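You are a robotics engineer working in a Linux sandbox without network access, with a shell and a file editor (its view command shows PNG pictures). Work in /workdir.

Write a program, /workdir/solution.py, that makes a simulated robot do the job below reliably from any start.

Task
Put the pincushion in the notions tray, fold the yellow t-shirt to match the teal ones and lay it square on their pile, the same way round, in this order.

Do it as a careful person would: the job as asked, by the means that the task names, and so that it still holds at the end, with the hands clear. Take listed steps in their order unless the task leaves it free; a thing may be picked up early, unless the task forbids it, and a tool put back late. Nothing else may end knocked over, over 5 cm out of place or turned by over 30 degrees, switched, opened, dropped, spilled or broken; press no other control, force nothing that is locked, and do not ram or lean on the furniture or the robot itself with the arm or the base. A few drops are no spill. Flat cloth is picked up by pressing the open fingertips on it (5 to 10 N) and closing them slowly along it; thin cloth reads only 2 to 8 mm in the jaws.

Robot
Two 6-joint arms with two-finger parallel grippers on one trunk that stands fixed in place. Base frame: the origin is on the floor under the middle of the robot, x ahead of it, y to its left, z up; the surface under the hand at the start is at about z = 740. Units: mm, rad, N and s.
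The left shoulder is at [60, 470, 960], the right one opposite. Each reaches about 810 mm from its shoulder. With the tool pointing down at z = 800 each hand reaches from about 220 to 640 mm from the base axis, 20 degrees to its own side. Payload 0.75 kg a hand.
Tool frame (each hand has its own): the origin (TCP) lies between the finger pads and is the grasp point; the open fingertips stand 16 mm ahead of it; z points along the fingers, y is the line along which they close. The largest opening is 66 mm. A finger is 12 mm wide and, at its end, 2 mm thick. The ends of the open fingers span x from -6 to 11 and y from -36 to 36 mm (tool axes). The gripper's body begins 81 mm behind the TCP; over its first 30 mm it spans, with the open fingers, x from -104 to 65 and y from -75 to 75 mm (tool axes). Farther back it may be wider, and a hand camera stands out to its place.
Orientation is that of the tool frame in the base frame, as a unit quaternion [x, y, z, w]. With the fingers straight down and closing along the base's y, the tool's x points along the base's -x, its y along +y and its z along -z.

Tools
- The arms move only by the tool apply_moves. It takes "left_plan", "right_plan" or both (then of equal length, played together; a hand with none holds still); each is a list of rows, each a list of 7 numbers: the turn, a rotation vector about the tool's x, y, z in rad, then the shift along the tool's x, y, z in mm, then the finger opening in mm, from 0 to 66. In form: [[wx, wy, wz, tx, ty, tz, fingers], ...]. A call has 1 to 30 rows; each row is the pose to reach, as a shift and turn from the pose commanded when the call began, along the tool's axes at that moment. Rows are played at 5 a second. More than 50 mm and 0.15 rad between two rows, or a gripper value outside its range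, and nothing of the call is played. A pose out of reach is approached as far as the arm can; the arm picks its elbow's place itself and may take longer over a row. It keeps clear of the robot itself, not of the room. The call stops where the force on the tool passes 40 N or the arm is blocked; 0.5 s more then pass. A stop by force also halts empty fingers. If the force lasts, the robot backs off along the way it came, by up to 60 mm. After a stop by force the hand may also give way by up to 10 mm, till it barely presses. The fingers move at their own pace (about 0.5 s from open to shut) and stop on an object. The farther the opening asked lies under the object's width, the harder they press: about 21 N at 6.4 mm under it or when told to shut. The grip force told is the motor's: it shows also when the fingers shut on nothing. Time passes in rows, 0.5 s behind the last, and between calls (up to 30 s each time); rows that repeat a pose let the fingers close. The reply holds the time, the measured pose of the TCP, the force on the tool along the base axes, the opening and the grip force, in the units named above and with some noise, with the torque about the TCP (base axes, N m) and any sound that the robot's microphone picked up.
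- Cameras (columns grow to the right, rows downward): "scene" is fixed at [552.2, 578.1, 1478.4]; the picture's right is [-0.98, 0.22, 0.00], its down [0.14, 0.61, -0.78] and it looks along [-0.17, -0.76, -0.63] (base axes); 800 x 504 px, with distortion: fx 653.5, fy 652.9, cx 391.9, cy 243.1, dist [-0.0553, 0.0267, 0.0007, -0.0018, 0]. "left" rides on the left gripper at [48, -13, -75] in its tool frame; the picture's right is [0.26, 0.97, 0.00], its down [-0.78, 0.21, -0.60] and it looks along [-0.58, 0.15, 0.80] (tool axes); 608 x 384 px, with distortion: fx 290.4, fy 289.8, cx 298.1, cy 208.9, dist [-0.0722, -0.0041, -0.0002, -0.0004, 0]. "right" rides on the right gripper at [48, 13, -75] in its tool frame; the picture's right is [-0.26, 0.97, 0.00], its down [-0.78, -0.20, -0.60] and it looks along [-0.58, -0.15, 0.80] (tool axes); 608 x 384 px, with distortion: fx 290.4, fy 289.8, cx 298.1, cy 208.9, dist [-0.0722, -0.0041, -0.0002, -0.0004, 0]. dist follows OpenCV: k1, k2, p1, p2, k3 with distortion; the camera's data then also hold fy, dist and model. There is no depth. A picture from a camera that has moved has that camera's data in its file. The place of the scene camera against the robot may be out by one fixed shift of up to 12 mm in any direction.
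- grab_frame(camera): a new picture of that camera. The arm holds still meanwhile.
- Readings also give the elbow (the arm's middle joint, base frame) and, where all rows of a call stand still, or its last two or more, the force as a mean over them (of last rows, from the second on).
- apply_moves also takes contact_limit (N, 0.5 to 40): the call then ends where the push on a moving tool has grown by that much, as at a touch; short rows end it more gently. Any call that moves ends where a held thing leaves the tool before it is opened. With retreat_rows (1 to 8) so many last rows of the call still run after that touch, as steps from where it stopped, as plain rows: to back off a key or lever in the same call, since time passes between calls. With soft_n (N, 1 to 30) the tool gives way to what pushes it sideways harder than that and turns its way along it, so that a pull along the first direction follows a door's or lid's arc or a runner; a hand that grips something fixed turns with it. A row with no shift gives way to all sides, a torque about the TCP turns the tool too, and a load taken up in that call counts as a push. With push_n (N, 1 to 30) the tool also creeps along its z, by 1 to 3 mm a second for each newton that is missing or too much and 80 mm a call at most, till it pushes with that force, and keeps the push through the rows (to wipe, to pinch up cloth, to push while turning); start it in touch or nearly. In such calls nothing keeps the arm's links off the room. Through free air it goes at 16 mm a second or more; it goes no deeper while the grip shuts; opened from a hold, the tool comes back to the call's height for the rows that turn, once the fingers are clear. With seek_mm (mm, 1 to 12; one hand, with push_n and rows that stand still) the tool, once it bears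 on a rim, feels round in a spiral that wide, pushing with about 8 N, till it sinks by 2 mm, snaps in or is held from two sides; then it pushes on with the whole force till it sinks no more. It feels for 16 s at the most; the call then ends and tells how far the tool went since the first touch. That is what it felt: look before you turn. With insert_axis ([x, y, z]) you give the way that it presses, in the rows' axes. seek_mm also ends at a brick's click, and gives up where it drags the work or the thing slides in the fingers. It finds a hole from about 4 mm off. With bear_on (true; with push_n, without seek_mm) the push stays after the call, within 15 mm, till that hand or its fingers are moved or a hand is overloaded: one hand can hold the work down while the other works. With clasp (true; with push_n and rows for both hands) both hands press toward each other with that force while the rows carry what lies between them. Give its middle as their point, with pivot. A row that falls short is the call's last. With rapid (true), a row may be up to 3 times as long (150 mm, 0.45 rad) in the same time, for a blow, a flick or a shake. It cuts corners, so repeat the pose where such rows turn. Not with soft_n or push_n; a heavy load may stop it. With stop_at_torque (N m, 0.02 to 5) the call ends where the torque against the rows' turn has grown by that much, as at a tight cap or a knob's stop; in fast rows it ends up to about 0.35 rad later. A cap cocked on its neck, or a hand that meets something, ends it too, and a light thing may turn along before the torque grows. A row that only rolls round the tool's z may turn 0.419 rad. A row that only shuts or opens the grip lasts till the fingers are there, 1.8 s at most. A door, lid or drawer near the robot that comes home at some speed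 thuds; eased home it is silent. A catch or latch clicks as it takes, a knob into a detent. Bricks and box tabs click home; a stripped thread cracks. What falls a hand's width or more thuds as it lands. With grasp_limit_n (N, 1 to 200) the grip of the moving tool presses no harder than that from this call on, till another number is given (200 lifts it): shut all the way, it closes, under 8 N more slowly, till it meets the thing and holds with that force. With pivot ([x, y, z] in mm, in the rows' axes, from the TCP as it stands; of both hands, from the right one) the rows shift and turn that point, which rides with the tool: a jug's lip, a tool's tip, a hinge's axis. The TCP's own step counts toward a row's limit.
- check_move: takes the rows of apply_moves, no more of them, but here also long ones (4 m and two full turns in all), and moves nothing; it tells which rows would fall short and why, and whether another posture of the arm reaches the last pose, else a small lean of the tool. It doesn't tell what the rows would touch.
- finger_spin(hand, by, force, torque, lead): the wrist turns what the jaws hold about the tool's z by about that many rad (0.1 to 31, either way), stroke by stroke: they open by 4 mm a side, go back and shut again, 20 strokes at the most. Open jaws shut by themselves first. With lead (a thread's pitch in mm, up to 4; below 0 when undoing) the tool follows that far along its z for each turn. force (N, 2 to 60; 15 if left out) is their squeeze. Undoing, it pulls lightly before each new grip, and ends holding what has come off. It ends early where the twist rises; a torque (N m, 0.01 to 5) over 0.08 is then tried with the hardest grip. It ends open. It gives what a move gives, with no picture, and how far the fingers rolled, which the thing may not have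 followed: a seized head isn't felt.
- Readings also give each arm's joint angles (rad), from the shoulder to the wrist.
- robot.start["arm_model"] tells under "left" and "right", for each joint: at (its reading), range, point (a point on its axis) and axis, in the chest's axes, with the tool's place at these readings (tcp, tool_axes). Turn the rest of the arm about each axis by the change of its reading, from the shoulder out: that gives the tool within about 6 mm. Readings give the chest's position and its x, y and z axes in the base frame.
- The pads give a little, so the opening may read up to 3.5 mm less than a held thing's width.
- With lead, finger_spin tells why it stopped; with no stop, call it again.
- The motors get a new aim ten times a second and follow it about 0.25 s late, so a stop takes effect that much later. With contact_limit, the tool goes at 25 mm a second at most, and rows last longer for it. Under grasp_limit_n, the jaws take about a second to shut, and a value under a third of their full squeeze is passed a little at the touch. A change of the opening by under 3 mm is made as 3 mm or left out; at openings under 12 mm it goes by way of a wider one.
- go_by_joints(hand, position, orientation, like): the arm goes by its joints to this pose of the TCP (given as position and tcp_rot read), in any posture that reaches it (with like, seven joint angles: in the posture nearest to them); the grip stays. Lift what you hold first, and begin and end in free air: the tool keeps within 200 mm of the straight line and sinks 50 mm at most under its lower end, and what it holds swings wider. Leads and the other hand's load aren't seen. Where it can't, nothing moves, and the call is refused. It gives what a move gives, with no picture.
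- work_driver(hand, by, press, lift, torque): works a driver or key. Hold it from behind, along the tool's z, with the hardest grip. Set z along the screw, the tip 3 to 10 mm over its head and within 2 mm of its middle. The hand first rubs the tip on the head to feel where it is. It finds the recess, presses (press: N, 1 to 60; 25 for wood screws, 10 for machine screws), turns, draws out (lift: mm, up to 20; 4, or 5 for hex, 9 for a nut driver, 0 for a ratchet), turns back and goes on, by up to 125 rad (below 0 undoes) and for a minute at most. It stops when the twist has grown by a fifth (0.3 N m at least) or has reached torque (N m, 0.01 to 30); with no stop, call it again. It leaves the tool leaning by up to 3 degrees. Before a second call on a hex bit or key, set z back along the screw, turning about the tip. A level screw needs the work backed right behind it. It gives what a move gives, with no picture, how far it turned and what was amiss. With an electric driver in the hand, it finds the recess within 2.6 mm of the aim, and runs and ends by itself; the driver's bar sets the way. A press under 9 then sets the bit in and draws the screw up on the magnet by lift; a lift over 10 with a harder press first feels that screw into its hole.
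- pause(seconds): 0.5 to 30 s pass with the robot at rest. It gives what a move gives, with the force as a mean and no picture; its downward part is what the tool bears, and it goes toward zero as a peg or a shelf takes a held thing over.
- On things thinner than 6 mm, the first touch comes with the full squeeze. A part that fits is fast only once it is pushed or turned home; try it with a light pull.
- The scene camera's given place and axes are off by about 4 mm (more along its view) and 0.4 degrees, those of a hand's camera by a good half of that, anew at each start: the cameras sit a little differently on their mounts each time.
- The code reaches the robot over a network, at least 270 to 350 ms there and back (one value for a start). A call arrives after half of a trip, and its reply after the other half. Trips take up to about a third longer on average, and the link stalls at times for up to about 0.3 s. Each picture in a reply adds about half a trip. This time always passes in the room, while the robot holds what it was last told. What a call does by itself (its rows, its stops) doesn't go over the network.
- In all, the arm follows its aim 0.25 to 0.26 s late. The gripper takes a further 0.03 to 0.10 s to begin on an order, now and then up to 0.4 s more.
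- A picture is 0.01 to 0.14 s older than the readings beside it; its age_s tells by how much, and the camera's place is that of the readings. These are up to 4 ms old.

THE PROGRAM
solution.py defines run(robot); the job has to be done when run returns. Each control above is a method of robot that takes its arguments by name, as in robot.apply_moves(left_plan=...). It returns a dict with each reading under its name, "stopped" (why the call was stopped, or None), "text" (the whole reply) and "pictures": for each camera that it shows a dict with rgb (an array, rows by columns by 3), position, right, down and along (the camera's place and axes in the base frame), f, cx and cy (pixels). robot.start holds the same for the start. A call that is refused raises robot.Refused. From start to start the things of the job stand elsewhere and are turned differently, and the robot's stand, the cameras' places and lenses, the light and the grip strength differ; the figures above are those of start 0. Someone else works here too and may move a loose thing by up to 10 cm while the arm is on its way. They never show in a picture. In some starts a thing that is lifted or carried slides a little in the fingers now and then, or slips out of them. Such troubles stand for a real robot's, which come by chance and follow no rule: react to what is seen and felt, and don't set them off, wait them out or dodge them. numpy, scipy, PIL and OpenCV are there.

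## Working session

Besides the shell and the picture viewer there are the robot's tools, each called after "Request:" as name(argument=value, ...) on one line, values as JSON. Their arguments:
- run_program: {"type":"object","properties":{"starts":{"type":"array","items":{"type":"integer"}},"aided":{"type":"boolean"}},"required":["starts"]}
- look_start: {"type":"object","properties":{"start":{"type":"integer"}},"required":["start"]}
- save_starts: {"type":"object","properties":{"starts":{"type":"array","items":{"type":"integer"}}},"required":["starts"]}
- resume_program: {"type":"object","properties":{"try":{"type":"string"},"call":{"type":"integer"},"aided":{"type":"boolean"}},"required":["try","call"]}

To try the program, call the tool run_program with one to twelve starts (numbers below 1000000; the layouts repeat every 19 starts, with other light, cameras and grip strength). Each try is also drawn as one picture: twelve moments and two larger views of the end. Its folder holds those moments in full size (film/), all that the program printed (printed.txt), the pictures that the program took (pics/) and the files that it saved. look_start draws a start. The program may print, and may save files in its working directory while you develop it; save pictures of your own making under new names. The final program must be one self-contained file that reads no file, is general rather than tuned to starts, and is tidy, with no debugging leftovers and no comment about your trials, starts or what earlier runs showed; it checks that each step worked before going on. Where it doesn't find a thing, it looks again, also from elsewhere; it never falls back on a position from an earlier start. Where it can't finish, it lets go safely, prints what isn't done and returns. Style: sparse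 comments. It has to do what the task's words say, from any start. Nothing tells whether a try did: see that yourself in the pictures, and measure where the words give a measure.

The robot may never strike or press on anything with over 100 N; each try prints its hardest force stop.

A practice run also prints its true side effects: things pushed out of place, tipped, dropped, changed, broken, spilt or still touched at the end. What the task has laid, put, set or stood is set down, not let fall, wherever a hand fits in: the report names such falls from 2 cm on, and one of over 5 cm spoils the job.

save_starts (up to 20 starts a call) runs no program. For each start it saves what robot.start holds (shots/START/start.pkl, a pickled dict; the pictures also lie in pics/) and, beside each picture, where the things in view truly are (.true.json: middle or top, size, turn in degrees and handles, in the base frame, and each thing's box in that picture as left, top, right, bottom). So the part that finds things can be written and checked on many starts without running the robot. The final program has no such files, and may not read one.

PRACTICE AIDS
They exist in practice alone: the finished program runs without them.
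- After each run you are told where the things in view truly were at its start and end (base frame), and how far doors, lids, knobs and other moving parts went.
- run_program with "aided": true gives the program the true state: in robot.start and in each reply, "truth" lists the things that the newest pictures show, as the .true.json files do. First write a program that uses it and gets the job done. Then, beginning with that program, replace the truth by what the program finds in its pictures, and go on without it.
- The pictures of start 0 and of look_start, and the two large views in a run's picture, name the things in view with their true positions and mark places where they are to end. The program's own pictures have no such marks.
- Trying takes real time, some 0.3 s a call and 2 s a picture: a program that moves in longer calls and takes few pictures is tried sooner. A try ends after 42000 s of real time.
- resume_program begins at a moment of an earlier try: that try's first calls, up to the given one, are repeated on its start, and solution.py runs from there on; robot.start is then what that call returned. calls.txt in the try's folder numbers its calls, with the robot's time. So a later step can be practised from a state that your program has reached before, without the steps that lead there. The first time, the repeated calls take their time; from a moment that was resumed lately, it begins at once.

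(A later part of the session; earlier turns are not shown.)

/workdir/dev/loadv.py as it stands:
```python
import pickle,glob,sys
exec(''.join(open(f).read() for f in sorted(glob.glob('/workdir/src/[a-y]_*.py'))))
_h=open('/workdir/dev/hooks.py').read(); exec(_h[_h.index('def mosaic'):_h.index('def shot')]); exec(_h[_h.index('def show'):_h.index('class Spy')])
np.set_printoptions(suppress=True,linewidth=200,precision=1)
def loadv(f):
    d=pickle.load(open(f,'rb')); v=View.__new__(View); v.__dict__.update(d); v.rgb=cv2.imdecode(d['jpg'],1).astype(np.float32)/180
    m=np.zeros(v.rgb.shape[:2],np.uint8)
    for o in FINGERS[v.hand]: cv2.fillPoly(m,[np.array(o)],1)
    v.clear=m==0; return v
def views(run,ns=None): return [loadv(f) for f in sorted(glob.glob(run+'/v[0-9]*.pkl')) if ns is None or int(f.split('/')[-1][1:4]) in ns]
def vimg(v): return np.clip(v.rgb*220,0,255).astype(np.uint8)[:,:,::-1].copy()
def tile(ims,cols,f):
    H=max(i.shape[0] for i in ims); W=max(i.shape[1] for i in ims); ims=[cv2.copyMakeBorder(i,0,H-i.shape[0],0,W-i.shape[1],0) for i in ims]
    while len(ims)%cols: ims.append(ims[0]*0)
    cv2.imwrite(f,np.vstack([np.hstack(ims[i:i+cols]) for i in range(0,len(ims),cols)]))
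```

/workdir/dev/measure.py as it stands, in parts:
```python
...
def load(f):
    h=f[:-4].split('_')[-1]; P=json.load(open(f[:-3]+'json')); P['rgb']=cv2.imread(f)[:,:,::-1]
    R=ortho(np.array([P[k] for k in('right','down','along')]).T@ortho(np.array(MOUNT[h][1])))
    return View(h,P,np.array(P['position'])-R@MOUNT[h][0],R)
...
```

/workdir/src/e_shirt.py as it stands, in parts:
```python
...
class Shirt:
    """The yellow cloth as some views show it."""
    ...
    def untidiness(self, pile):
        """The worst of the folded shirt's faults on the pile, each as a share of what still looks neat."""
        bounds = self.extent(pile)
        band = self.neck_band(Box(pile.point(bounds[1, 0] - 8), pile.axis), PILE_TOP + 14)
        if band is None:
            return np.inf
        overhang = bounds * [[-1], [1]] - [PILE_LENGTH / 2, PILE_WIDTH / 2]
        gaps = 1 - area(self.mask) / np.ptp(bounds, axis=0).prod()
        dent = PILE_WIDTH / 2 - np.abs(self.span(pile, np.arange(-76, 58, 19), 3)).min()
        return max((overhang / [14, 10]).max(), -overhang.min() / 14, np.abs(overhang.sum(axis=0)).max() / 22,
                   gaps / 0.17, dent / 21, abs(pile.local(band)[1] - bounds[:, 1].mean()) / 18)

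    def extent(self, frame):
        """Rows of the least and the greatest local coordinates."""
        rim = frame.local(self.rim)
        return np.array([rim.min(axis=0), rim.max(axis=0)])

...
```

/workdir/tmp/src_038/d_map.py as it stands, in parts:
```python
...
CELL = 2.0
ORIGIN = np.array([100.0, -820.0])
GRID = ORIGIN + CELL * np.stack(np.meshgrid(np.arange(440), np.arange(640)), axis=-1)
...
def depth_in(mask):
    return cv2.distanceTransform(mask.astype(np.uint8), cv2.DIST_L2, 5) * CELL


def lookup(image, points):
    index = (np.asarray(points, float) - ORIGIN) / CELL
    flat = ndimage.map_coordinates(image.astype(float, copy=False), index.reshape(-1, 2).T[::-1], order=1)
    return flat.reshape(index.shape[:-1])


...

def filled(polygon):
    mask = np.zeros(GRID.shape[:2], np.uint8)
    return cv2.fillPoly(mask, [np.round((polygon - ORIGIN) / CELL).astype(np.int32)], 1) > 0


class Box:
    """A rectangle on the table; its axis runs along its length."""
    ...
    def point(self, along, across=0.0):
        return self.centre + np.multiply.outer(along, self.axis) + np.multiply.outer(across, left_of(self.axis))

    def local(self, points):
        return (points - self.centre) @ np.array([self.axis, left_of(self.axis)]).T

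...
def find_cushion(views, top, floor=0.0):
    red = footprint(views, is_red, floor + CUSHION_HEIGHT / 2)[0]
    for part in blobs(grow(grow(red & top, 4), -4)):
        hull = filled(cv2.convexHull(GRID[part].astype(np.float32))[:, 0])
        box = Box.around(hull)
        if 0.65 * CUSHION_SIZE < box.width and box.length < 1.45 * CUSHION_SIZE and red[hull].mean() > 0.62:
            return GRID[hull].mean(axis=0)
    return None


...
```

View /workdir/tmp/b.png

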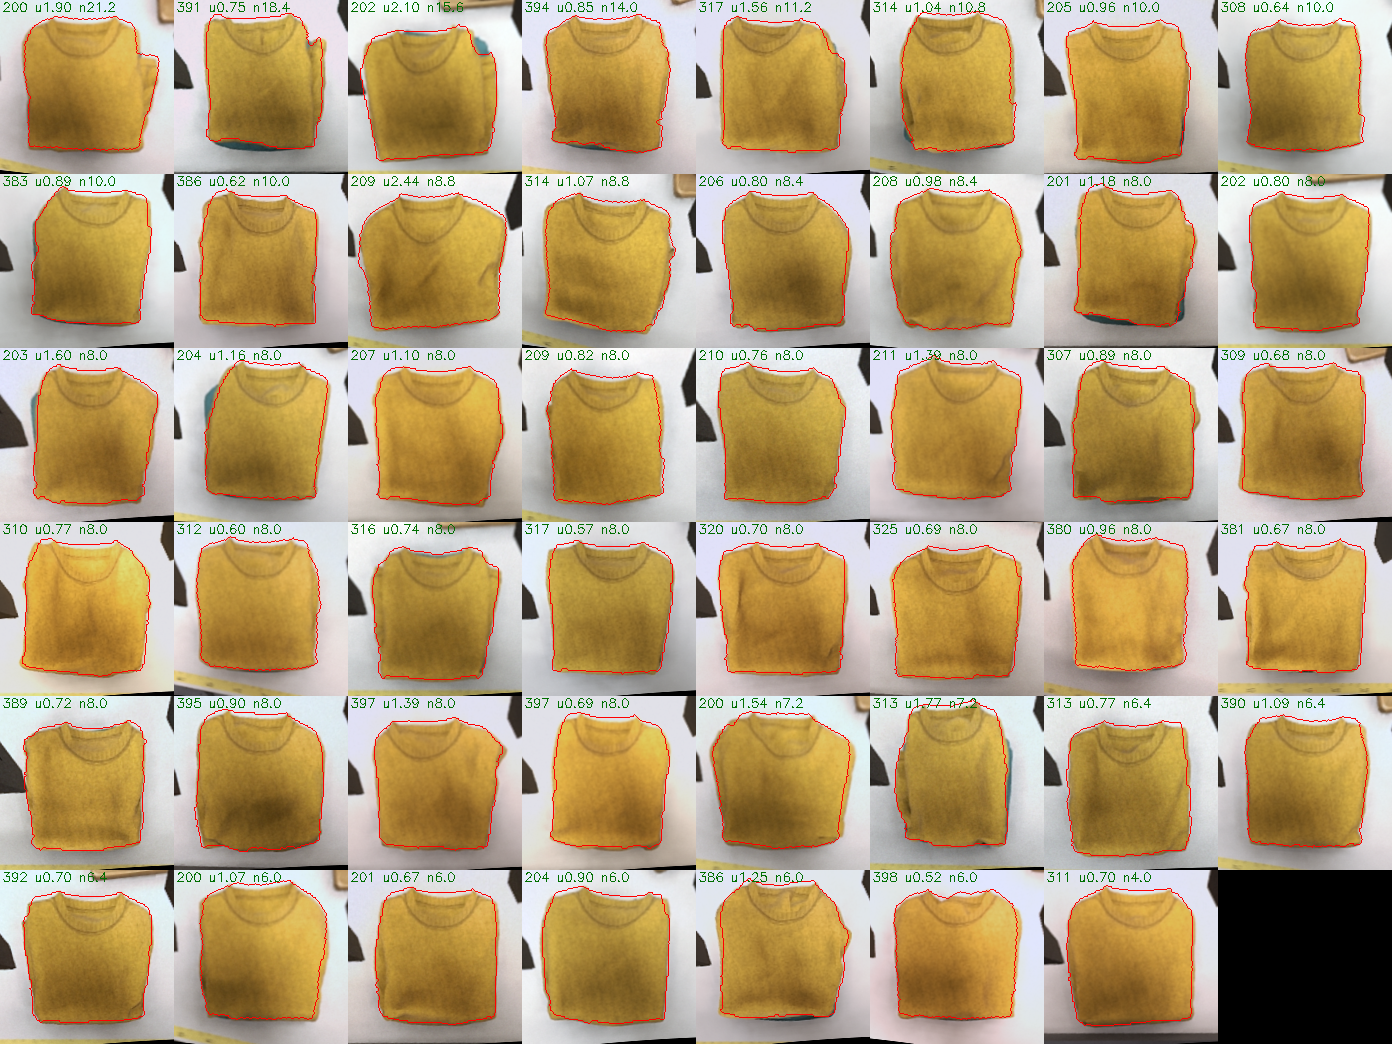

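```bash
cd /workdir && python3 - <<'E'
def sub(f,a,b):
    s=open(f).read(); assert s.count(a)==1,(f,a,s.count(a)); open(f,'w').write(s.replace(a,b))
e='src/e_shirt.py'; d='src/d_map.py'
sub(d,'''def filled(polygon):
    mask = np.zeros(GRID.shape[:2], np.uint8)
    return cv2.fillPoly(mask, [np.round((polygon - ORIGIN) / CELL).astype(np.int32)], 1) > 0
''','''def convex(mask):
    corners = cv2.convexHull(cv2.findNonZero(mask.astype(np.uint8)))
    return cv2.fillPoly(np.zeros(mask.shape, np.uint8), [corners], 1) > 0
''')
sub(d,"hull = filled(cv2.convexHull(GRID[part].astype(np.float32))[:, 0])","hull = convex(part)")
sub(e,'''        return max((overhang / [14, 10])''','''        # A lower layer that pokes out leaves a notch in the side.
        notch = lookup(depth_in(convex(self.mask)), self.rim)[np.abs(pile.local(self.rim)[:, 1]) > 66].max(initial=0)
        return max((overhang / [14, 10])''')
sub(e,"dent / 21, abs(","dent / 21, notch / 14, abs(")
E
grep -n "filled(" src/*; dev/build.sh clean; rm -rf tmp/src_039; cp -r src tmp/src_039; python3 - <<'E'
exec(open('/workdir/dev/loadv.py').read())
def filled(polygon): return cv2.fillPoly(np.zeros(GRID.shape[:2], np.uint8), [np.round((polygon - ORIGIN) / CELL).astype(np.int32)], 1) > 0
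same=0; out=[]
for n,m,p,u,im in pickle.load(open('/workdir/tmp/allst.pkl','rb')):
    same+=(convex(m)==filled(cv2.convexHull(GRID[m].astype(np.float32))[:,0])).all()
    s=Shirt(m,[]); P=Box(**p); s.neck_band=lambda f,h: P.point(40,s.extent(P)[:,1].mean()); v=s.untidiness(P)
    if v>u+.02: out.append((n,round(float(u),2),round(float(v),2)))
print(same,out)
import ast,re; t=open('/workdir/solution.py').read()
names=[n.name for n in ast.walk(ast.parse(t)) if isinstance(n,(ast.FunctionDef,ast.ClassDef))]+re.findall(r'\b[A-Z_]{3,}\b',t)
print('unused:',sorted({n for n in names if len(re.findall(r'\b'+n+r'\b',t))<2}))
E
```

```text
1418 solution.py
47 [(308, 0.64, 0.71), (386, 0.62, 0.71), (391, 0.75, 1.31), (394, 0.85, 1.0)]
unused: ['CHAIN_APPROX_NONE', 'RETR_EXTERNAL']
```

```bash
cd /workdir && wc -l solution.py && cmp <(cat solution.py) <(cat solution.py) && python3 -c "import ast;ast.parse(open('solution.py').read());print('ok')" && diff solution.py tmp/solution_038.py | head -80; ls; cat tmp/true038.py
```

```text
1418 solution.py
ok
554,556c554,556
< def convex(mask):
<     corners = cv2.convexHull(cv2.findNonZero(mask.astype(np.uint8)))
<     return cv2.fillPoly(np.zeros(mask.shape, np.uint8), [corners], 1) > 0
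---
> def filled(polygon):
>     mask = np.zeros(GRID.shape[:2], np.uint8)
>     return cv2.fillPoly(mask, [np.round((polygon - ORIGIN) / CELL).astype(np.int32)], 1) > 0
591c591
<         hull = convex(part)
---
>         hull = filled(cv2.convexHull(GRID[part].astype(np.float32))[:, 0])
777,778d776
<         # A lower layer that pokes out leaves a notch in the side.
<         notch = lookup(depth_in(convex(self.mask)), self.rim)[np.abs(pile.local(self.rim)[:, 1]) > 66].max(initial=0)
780c778
<                    gaps / 0.17, dent / 21, notch / 14, abs(pile.local(band)[1] - bounds[:, 1].mean()) / 18)
---
>                    gaps / 0.17, dent / 21, abs(pile.local(band)[1] - bounds[:, 1].mean()) / 18)
dev
pics
runs
shots
solution.py
src
start0
tmp
# 383: no true end pose of the pile was reported; assumed from the shirt
T={380:((393,-470),(385,-476),(385,-468,-100),(379,-466),(379,-463),(484,-479)),
381:((365,-385),(362,-390),(361,-386,-72),(358,-380),(353,-387),(449,-362)),
383:((324,-542),(320,-546),(349,-543,-84),(346,-540),(338,-545),(445,-535)),
386:((363,-457),(359,-462),(362,-452,-77),(363,-444),(353,-445),(454,-426)),
389:((391,-417),(387,-422),(391,-415,-69),(387,-411),(376,-418),(473,-399)),
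390:((354,-443),(346,-450),(354,-439,-102),(350,-437),(345,-439),(439,-470)),
391:((299,-260),(295,-267),(304,-254,-92),(303,-253),(299,-255),(404,-258)),
392:((343,-369),(337,-376),(344,-368,-94),(340,-366),(329,-369),(430,-381)),
394:((375,-326),(366,-332),(368,-323,-105),(363,-320),(362,-320),(465,-343)),
395:((324,-361),(320,-365),(320,-360,-75),(316,-356),(311,-358),(414,-329)),
397:((314,-347),(309,-352),(319,-342,-81),(327,-335),(307,-345),(414,-324)),
398:((416,-344),(409,-351),(412,-344,-98),(407,-339),(406,-336),(507,-347))}
```

Request:
run_program(starts=[477,479,480,482,483,488,491,486,476,475,489,492])

```text
start 477: the program ran to its end; ended at 338 s after 148 calls; force stops 0; side effects: none; picture: runs/039_start477/film.png
truly, at the start (base frame, mm): pincushion middle [290.0, 159.0, 756.0], turned 124.0 degrees; notions tray top [538.0, -276.0, 745.0], turned -96.0 degrees; yellow t-shirt middle [355.0, -55.0, 770.0], its own corners (two of the hem, then the upper outer ends) [[298.0, -60.0, 741.0], [323.0, -1.0, 741.0], [357.0, 43.0, 741.0], [395.0, -81.0, 741.0]], the middle of its top edge [354.0, -2.0, 773.0], 22% lying open; folded teal t-shirt middle [327.0, -316.0, 770.0], turned -75.0 degrees; folded teal t-shirt middle [323.0, -320.0, 750.0], turned -78.0 degrees; notions tray middle [538.0, -276.0, 751.0], turned -96.0 degrees; binding reel middle [548.0, -327.0, 753.0], turned -111.0 degrees
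truly, at the end (base frame, mm): pincushion middle [531.0, -264.0, 761.0], turned 78.0 degrees; notions tray top [538.0, -276.0, 745.0], turned -96.0 degrees; yellow t-shirt middle [313.0, -315.0, 795.0], its own corners (two of the hem, then the upper outer ends) [[371.0, -255.0, 809.0], [420.0, -373.0, 788.0], [353.0, -307.0, 786.0], [353.0, -315.0, 798.0]], the middle of its top edge [408.0, -294.0, 782.0], 28% lying open; folded teal t-shirt middle [322.0, -321.0, 770.0], turned -78.0 degrees; folded teal t-shirt middle [321.0, -315.0, 750.0], turned -78.0 degrees
Done: the pincushion is in the tray, and the yellow t-shirt is folded on the pile.

start 479: the program ran to its end; ended at 317 s after 141 calls; force stops 0; side effects: none; picture: runs/039_start479/film.png
truly, at the start (base frame, mm): pincushion middle [285.0, 117.0, 756.0], turned 53.0 degrees; notions tray top [616.0, -370.0, 745.0], turned -72.0 degrees; yellow t-shirt middle [424.0, -6.0, 770.0], its own corners (two of the hem, then the upper outer ends) [[381.0, -44.0, 741.0], [366.0, 19.0, 741.0], [367.0, 74.0, 741.0], [472.0, -3.0, 741.0]], the middle of its top edge [391.0, 36.0, 772.0], 21% lying open; folded teal t-shirt middle [398.0, -421.0, 770.0], turned -82.0 degrees; folded teal t-shirt middle [393.0, -425.0, 750.0], turned -85.0 degrees; notions tray middle [616.0, -370.0, 751.0], turned -72.0 degrees; binding reel middle [646.0, -413.0, 753.0], turned -87.0 degrees; fabric bolt middle [800.0, -501.0, 794.0], turned -90.0 degrees
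truly, at the end (base frame, mm): pincushion middle [597.0, -357.0, 761.0], turned -4.0 degrees; notions tray top [616.0, -370.0, 745.0], turned -72.0 degrees; yellow t-shirt middle [395.0, -415.0, 798.0], its own corners (two of the hem, then the upper outer ends) [[462.0, -357.0, 785.0], [482.0, -469.0, 782.0], [439.0, -418.0, 810.0], [454.0, -405.0, 810.0]], the middle of its top edge [497.0, -420.0, 780.0], 29% lying open; folded teal t-shirt middle [396.0, -423.0, 770.0], turned -83.0 degrees; folded teal t-shirt middle [393.0, -417.0, 750.0], turned -84.0 degrees
Done: the pincushion is in the tray, and the yellow t-shirt is folded on the pile.

start 480: the program ran to its end; ended at 315 s after 138 calls; force stops 0; side effects: none; picture: runs/039_start480/film.png
truly, at the start (base frame, mm): pincushion middle [235.0, 51.0, 756.0], turned -92.0 degrees; notions tray top [555.0, -327.0, 745.0], turned -76.0 degrees; yellow t-shirt middle [377.0, -43.0, 770.0], its own corners (two of the hem, then the upper outer ends) [[320.0, -48.0, 741.0], [345.0, 11.0, 741.0], [378.0, 55.0, 741.0], [417.0, -69.0, 741.0]], the middle of its top edge [376.0, 10.0, 772.0], 22% lying open; folded teal t-shirt middle [332.0, -437.0, 770.0], turned -96.0 degrees; folded teal t-shirt middle [325.0, -443.0, 750.0], turned -98.0 degrees; notions tray middle [555.0, -327.0, 751.0], turned -76.0 degrees; binding reel middle [582.0, -373.0, 753.0], turned -91.0 degrees
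truly, at the end (base frame, mm): pincushion middle [549.0, -305.0, 761.0], turned -70.0 degrees; notions tray top [556.0, -327.0, 745.0], turned -76.0 degrees; yellow t-shirt middle [327.0, -433.0, 795.0], its own corners (two of the hem, then the upper outer ends) [[420.0, -401.0, 789.0], [388.0, -520.0, 786.0], [360.0, -415.0, 786.0], [368.0, -474.0, 797.0]], the middle of its top edge [426.0, -445.0, 782.0], 29% lying open; folded teal t-shirt middle [332.0, -433.0, 770.0], turned -97.0 degrees; folded teal t-shirt middle [331.0, -431.0, 750.0], turned -97.0 degrees
Done: the pincushion is in the tray, and the yellow t-shirt is folded on the pile.

start 482: the program ran to its end; ended at 830 s after 333 calls; force stops 0; side effects: none; picture: runs/039_start482/film.png
truly, at the start (base frame, mm): pincushion middle [243.0, 20.0, 756.0], turned -25.0 degrees; notions tray top [563.0, -353.0, 745.0], turned -53.0 degrees; yellow t-shirt middle [401.0, -94.0, 770.0], its own corners (two of the hem, then the upper outer ends) [[344.0, -88.0, 741.0], [379.0, -35.0, 741.0], [421.0, 1.0, 741.0], [435.0, -127.0, 741.0]], the middle of its top edge [409.0, -42.0, 772.0], 22% lying open; folded teal t-shirt middle [302.0, -362.0, 770.0], turned -78.0 degrees; folded teal t-shirt middle [298.0, -367.0, 750.0], turned -80.0 degrees; notions tray middle [563.0, -353.0, 751.0], turned -53.0 degrees; binding reel middle [605.0, -384.0, 753.0], turned -68.0 degrees
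truly, at the end (base frame, mm): pincushion middle [547.0, -336.0, 761.0], turned -21.0 degrees; notions tray top [563.0, -353.0, 745.0], turned -53.0 degrees; yellow t-shirt middle [289.0, -370.0, 796.0], its own corners (two of the hem, then the upper outer ends) [[342.0, -322.0, 786.0], [365.0, -416.0, 782.0], [307.0, -341.0, 801.0], [320.0, -387.0, 810.0]], the middle of its top edge [403.0, -370.0, 782.0], 30% lying open; folded teal t-shirt middle [303.0, -363.0, 770.0], turned -81.0 degrees; folded teal t-shirt middle [304.0, -359.0, 750.0], turned -81.0 degrees; ball of yarn middle [660.0, 410.0, 1149.0], turned 6.0 degrees
Done: the pincushion is in the tray, and the yellow t-shirt is folded on the pile.

start 483: the program ran to its end; ended at 385 s after 168 calls; force stops 0; side effects: none; picture: runs/039_start483/film.png
truly, at the start (base frame, mm): pincushion middle [327.0, 175.0, 756.0], turned -85.0 degrees; notions tray top [648.0, -386.0, 745.0], turned -126.0 degrees; yellow t-shirt middle [441.0, -43.0, 770.0], its own corners (two of the hem, then the upper outer ends) [[385.0, -55.0, 741.0], [403.0, 7.0, 741.0], [431.0, 54.0, 741.0], [483.0, -65.0, 741.0]], the middle of its top edge [433.0, 9.0, 773.0], 22% lying open; folded teal t-shirt middle [425.0, -396.0, 770.0], turned -92.0 degrees; folded teal t-shirt middle [419.0, -403.0, 750.0], turned -95.0 degrees; notions tray middle [648.0, -386.0, 751.0], turned -126.0 degrees; binding reel middle [631.0, -435.0, 753.0], turned -141.0 degrees
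truly, at the end (base frame, mm): pincushion middle [668.0, -365.0, 761.0], turned -153.0 degrees; notions tray top [648.0, -386.0, 745.0], turned -126.0 degrees; yellow t-shirt middle [421.0, -395.0, 796.0], its own corners (two of the hem, then the upper outer ends) [[514.0, -342.0, 792.0], [486.0, -448.0, 789.0], [454.0, -409.0, 814.0], [484.0, -378.0, 792.0]], the middle of its top edge [522.0, -426.0, 781.0], 30% lying open; folded teal t-shirt middle [421.0, -400.0, 770.0], turned -96.0 degrees; folded teal t-shirt middle [415.0, -396.0, 750.0], turned -95.0 degrees
Done: the pincushion is in the tray, and the yellow t-shirt is folded on the pile.

start 488: the program ran to its end; ended at 545 s after 229 calls; force stops 0; side effects: none; picture: runs/039_start488/film.png
truly, at the start (base frame, mm): pincushion middle [247.0, 214.0, 756.0], turned -125.0 degrees; notions tray top [550.0, -396.0, 745.0], turned -63.0 degrees; yellow t-shirt middle [394.0, 4.0, 770.0], its own corners (two of the hem, then the upper outer ends) [[348.0, -29.0, 741.0], [339.0, 34.0, 741.0], [345.0, 89.0, 741.0], [442.0, 3.0, 741.0]], the middle of its top edge [365.0, 49.0, 772.0], 21% lying open; folded teal t-shirt middle [316.0, -424.0, 770.0], turned -89.0 degrees; folded teal t-shirt middle [312.0, -431.0, 750.0], turned -91.0 degrees; notions tray middle [550.0, -396.0, 751.0], turned -63.0 degrees
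truly, at the end (base frame, mm): pincushion middle [537.0, -373.0, 761.0], turned 171.0 degrees; notions tray top [550.0, -396.0, 745.0], turned -63.0 degrees; yellow t-shirt middle [309.0, -420.0, 796.0], its own corners (two of the hem, then the upper outer ends) [[374.0, -363.0, 803.0], [387.0, -454.0, 784.0], [346.0, -435.0, 803.0], [366.0, -426.0, 791.0]], the middle of its top edge [418.0, -428.0, 783.0], 30% lying open; folded teal t-shirt middle [321.0, -420.0, 770.0], turned -91.0 degrees; folded teal t-shirt middle [321.0, -418.0, 750.0], turned -92.0 degrees
Done: the pincushion is in the tray, and the yellow t-shirt is folded on the pile.

start 491: the program ran to its end; ended at 380 s after 165 calls; force stops 0; side effects: none; picture: runs/039_start491/film.png
truly, at the start (base frame, mm): pincushion middle [369.0, 205.0, 756.0], turned 86.0 degrees; notions tray top [587.0, -269.0, 745.0], turned -72.0 degrees; yellow t-shirt middle [373.0, 45.0, 770.0], its own corners (two of the hem, then the upper outer ends) [[315.0, 43.0, 741.0], [343.0, 101.0, 741.0], [379.0, 142.0, 741.0], [411.0, 17.0, 741.0]], the middle of its top edge [374.0, 98.0, 772.0], 21% lying open
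truly, at the end (base frame, mm): pincushion middle [578.0, -259.0, 761.0], turned 19.0 degrees; notions tray top [589.0, -277.0, 745.0], turned -73.0 degrees; yellow t-shirt middle [327.0, -444.0, 796.0], its own corners (two of the hem, then the upper outer ends) [[412.0, -378.0, 788.0], [406.0, -467.0, 785.0], [361.0, -467.0, 806.0], [362.0, -451.0, 816.0]], the middle of its top edge [426.0, -426.0, 782.0], 29% lying open; folded teal t-shirt middle [337.0, -444.0, 770.0], turned -79.0 degrees; folded teal t-shirt middle [338.0, -438.0, 750.0], turned -79.0 degrees
Done: the pincushion is in the tray, and the yellow t-shirt is folded on the pile.

start 486: the program ran to its end; ended at 1094 s after 428 calls; force stops 0; side effects: none; picture: runs/039_start486/film.png
truly, at the start (base frame, mm): pincushion middle [291.0, 281.0, 756.0], turned -164.0 degrees; notions tray top [558.0, -308.0, 745.0], turned -102.0 degrees; yellow t-shirt middle [370.0, -57.0, 770.0], its own corners (two of the hem, then the upper outer ends) [[317.0, -80.0, 741.0], [322.0, -16.0, 741.0], [340.0, 35.0, 741.0], [416.0, -69.0, 741.0]], the middle of its top edge [351.0, -8.0, 773.0], 22% lying open; folded teal t-shirt middle [299.0, -260.0, 770.0], turned -86.0 degrees; folded teal t-shirt middle [295.0, -267.0, 750.0], turned -89.0 degrees
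truly, at the end (base frame, mm): pincushion middle [545.0, -296.0, 761.0], turned 126.0 degrees; notions tray top [559.0, -308.0, 745.0], turned -102.0 degrees; yellow t-shirt middle [296.0, -251.0, 796.0], its own corners (two of the hem, then the upper outer ends) [[386.0, -168.0, 772.0], [361.0, -309.0, 785.0], [338.0, -235.0, 785.0], [345.0, -275.0, 807.0]], the middle of its top edge [394.0, -265.0, 782.0], 28% lying open; folded teal t-shirt middle [298.0, -254.0, 770.0], turned -92.0 degrees; folded teal t-shirt middle [300.0, -252.0, 750.0], turned -92.0 degrees
Done: the pincushion is in the tray, and the yellow t-shirt is folded on the pile.

start 476: the program ran to its end; ended at 358 s after 154 calls; force stops 0; side effects: none; picture: runs/039_start476/film.png
truly, at the start (base frame, mm): pincushion middle [306.0, 87.0, 756.0], turned 37.0 degrees; notions tray top [605.0, -369.0, 745.0], turned -76.0 degrees; yellow t-shirt middle [426.0, -86.0, 770.0], its own corners (two of the hem, then the upper outer ends) [[381.0, -121.0, 741.0], [370.0, -58.0, 741.0], [375.0, -3.0, 741.0], [474.0, -87.0, 741.0]], the middle of its top edge [396.0, -42.0, 772.0], 21% lying open; folded teal t-shirt middle [365.0, -385.0, 770.0], turned -70.0 degrees; folded teal t-shirt middle [362.0, -389.0, 750.0], turned -72.0 degrees; notions tray middle [605.0, -369.0, 751.0], turned -76.0 degrees; binding reel middle [632.0, -414.0, 753.0], turned -91.0 degrees; fabric bolt middle [800.0, -501.0, 794.0], turned -90.0 degrees; fabric bolt middle [800.0, -509.0, 758.0], turned -93.0 degrees
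truly, at the end (base frame, mm): pincushion middle [596.0, -357.0, 761.0], turned -17.0 degrees; notions tray top [605.0, -369.0, 745.0], turned -76.0 degrees; yellow t-shirt middle [356.0, -382.0, 796.0], its own corners (two of the hem, then the upper outer ends) [[423.0, -327.0, 789.0], [431.0, -393.0, 787.0], [404.0, -407.0, 795.0], [403.0, -378.0, 796.0]], the middle of its top edge [451.0, -340.0, 782.0], 29% lying open; folded teal t-shirt middle [368.0, -382.0, 770.0], turned -72.0 degrees; folded teal t-shirt middle [366.0, -376.0, 750.0], turned -73.0 degrees
Done: the pincushion is in the tray, and the yellow t-shirt is folded on the pile.

start 475: the program ran to its end; ended at 1554 s after 616 calls; force stops 0; side effects: none; picture: runs/039_start475/film.png
truly, at the start (base frame, mm): pincushion middle [277.0, 97.0, 756.0], turned -112.0 degrees; notions tray top [617.0, -439.0, 745.0], turned -54.0 degrees; yellow t-shirt middle [506.0, -80.0, 770.0], its own corners (two of the hem, then the upper outer ends) [[451.0, -97.0, 741.0], [463.0, -34.0, 741.0], [487.0, 16.0, 741.0], [551.0, -97.0, 741.0]], the middle of its top edge [494.0, -28.0, 773.0], 22% lying open; folded teal t-shirt middle [393.0, -470.0, 770.0], turned -97.0 degrees; folded teal t-shirt middle [385.0, -476.0, 750.0], turned -100.0 degrees; notions tray middle [617.0, -439.0, 751.0], turned -54.0 degrees; binding reel middle [658.0, -471.0, 753.0], turned -69.0 degrees
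truly, at the end (base frame, mm): pincushion middle [598.0, -422.0, 761.0], turned -180.0 degrees; notions tray top [617.0, -439.0, 745.0], turned -54.0 degrees; yellow t-shirt middle [378.0, -463.0, 799.0], its own corners (two of the hem, then the upper outer ends) [[474.0, -402.0, 789.0], [444.0, -508.0, 786.0], [405.0, -491.0, 805.0], [432.0, -472.0, 803.0]], the middle of its top edge [472.0, -493.0, 782.0], 27% lying open; folded teal t-shirt middle [384.0, -470.0, 770.0], turned -102.0 degrees; folded teal t-shirt middle [385.0, -467.0, 750.0], turned -100.0 degrees
Done: the pincushion is in the tray, and the yellow t-shirt is folded on the pile.

start 489: the program ran to its end; ended at 377 s after 167 calls; force stops 0; side effects: none; picture: runs/039_start489/film.png
truly, at the start (base frame, mm): pincushion middle [427.0, 165.0, 756.0], turned -106.0 degrees; notions tray top [609.0, -320.0, 745.0], turned -62.0 degrees; yellow t-shirt middle [494.0, -9.0, 770.0], its own corners (two of the hem, then the upper outer ends) [[439.0, -27.0, 741.0], [449.0, 36.0, 741.0], [471.0, 86.0, 741.0], [539.0, -24.0, 741.0]], the middle of its top edge [479.0, 42.0, 772.0], 22% lying open; folded teal t-shirt middle [375.0, -326.0, 770.0], turned -102.0 degrees; folded teal t-shirt middle [366.0, -332.0, 750.0], turned -104.0 degrees
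truly, at the end (base frame, mm): pincushion middle [596.0, -292.0, 761.0], turned -177.0 degrees; notions tray top [609.0, -320.0, 745.0], turned -62.0 degrees; yellow t-shirt middle [352.0, -324.0, 797.0], its own corners (two of the hem, then the upper outer ends) [[429.0, -320.0, 783.0], [403.0, -381.0, 782.0], [386.0, -308.0, 795.0], [392.0, -358.0, 806.0]], the middle of its top edge [462.0, -347.0, 781.0], 30% lying open; folded teal t-shirt middle [366.0, -322.0, 770.0], turned -105.0 degrees; folded teal t-shirt middle [359.0, -319.0, 750.0], turned -104.0 degrees
Done: the pincushion is in the tray, and the yellow t-shirt is folded on the pile.

start 492: the program ran to its end; ended at 791 s after 327 calls; force stops 0; side effects: none; picture: runs/039_start492/film.png
truly, at the start (base frame, mm): pincushion middle [318.0, 205.0, 756.0], turned 129.0 degrees; notions tray top [559.0, -352.0, 745.0], turned -74.0 degrees; yellow t-shirt middle [360.0, -60.0, 770.0], its own corners (two of the hem, then the upper outer ends) [[306.0, -78.0, 741.0], [316.0, -15.0, 741.0], [339.0, 35.0, 741.0], [405.0, -76.0, 741.0]], the middle of its top edge [346.0, -9.0, 773.0], 21% lying open; folded teal t-shirt middle [314.0, -347.0, 770.0], turned -79.0 degrees; folded teal t-shirt middle [309.0, -352.0, 750.0], turned -81.0 degrees
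truly, at the end (base frame, mm): pincushion middle [550.0, -331.0, 761.0], turned 61.0 degrees; notions tray top [559.0, -352.0, 745.0], turned -74.0 degrees; yellow t-shirt middle [300.0, -350.0, 798.0], its own corners (two of the hem, then the upper outer ends) [[354.0, -325.0, 783.0], [356.0, -414.0, 794.0], [333.0, -319.0, 791.0], [363.0, -339.0, 800.0]], the middle of its top edge [410.0, -333.0, 782.0], 29% lying open; folded teal t-shirt middle [315.0, -343.0, 770.0], turned -80.0 degrees; folded teal t-shirt middle [322.0, -336.0, 750.0], turned -81.0 degrees
Done: the pincushion is in the tray, and the yellow t-shirt is folded on the pile.
```

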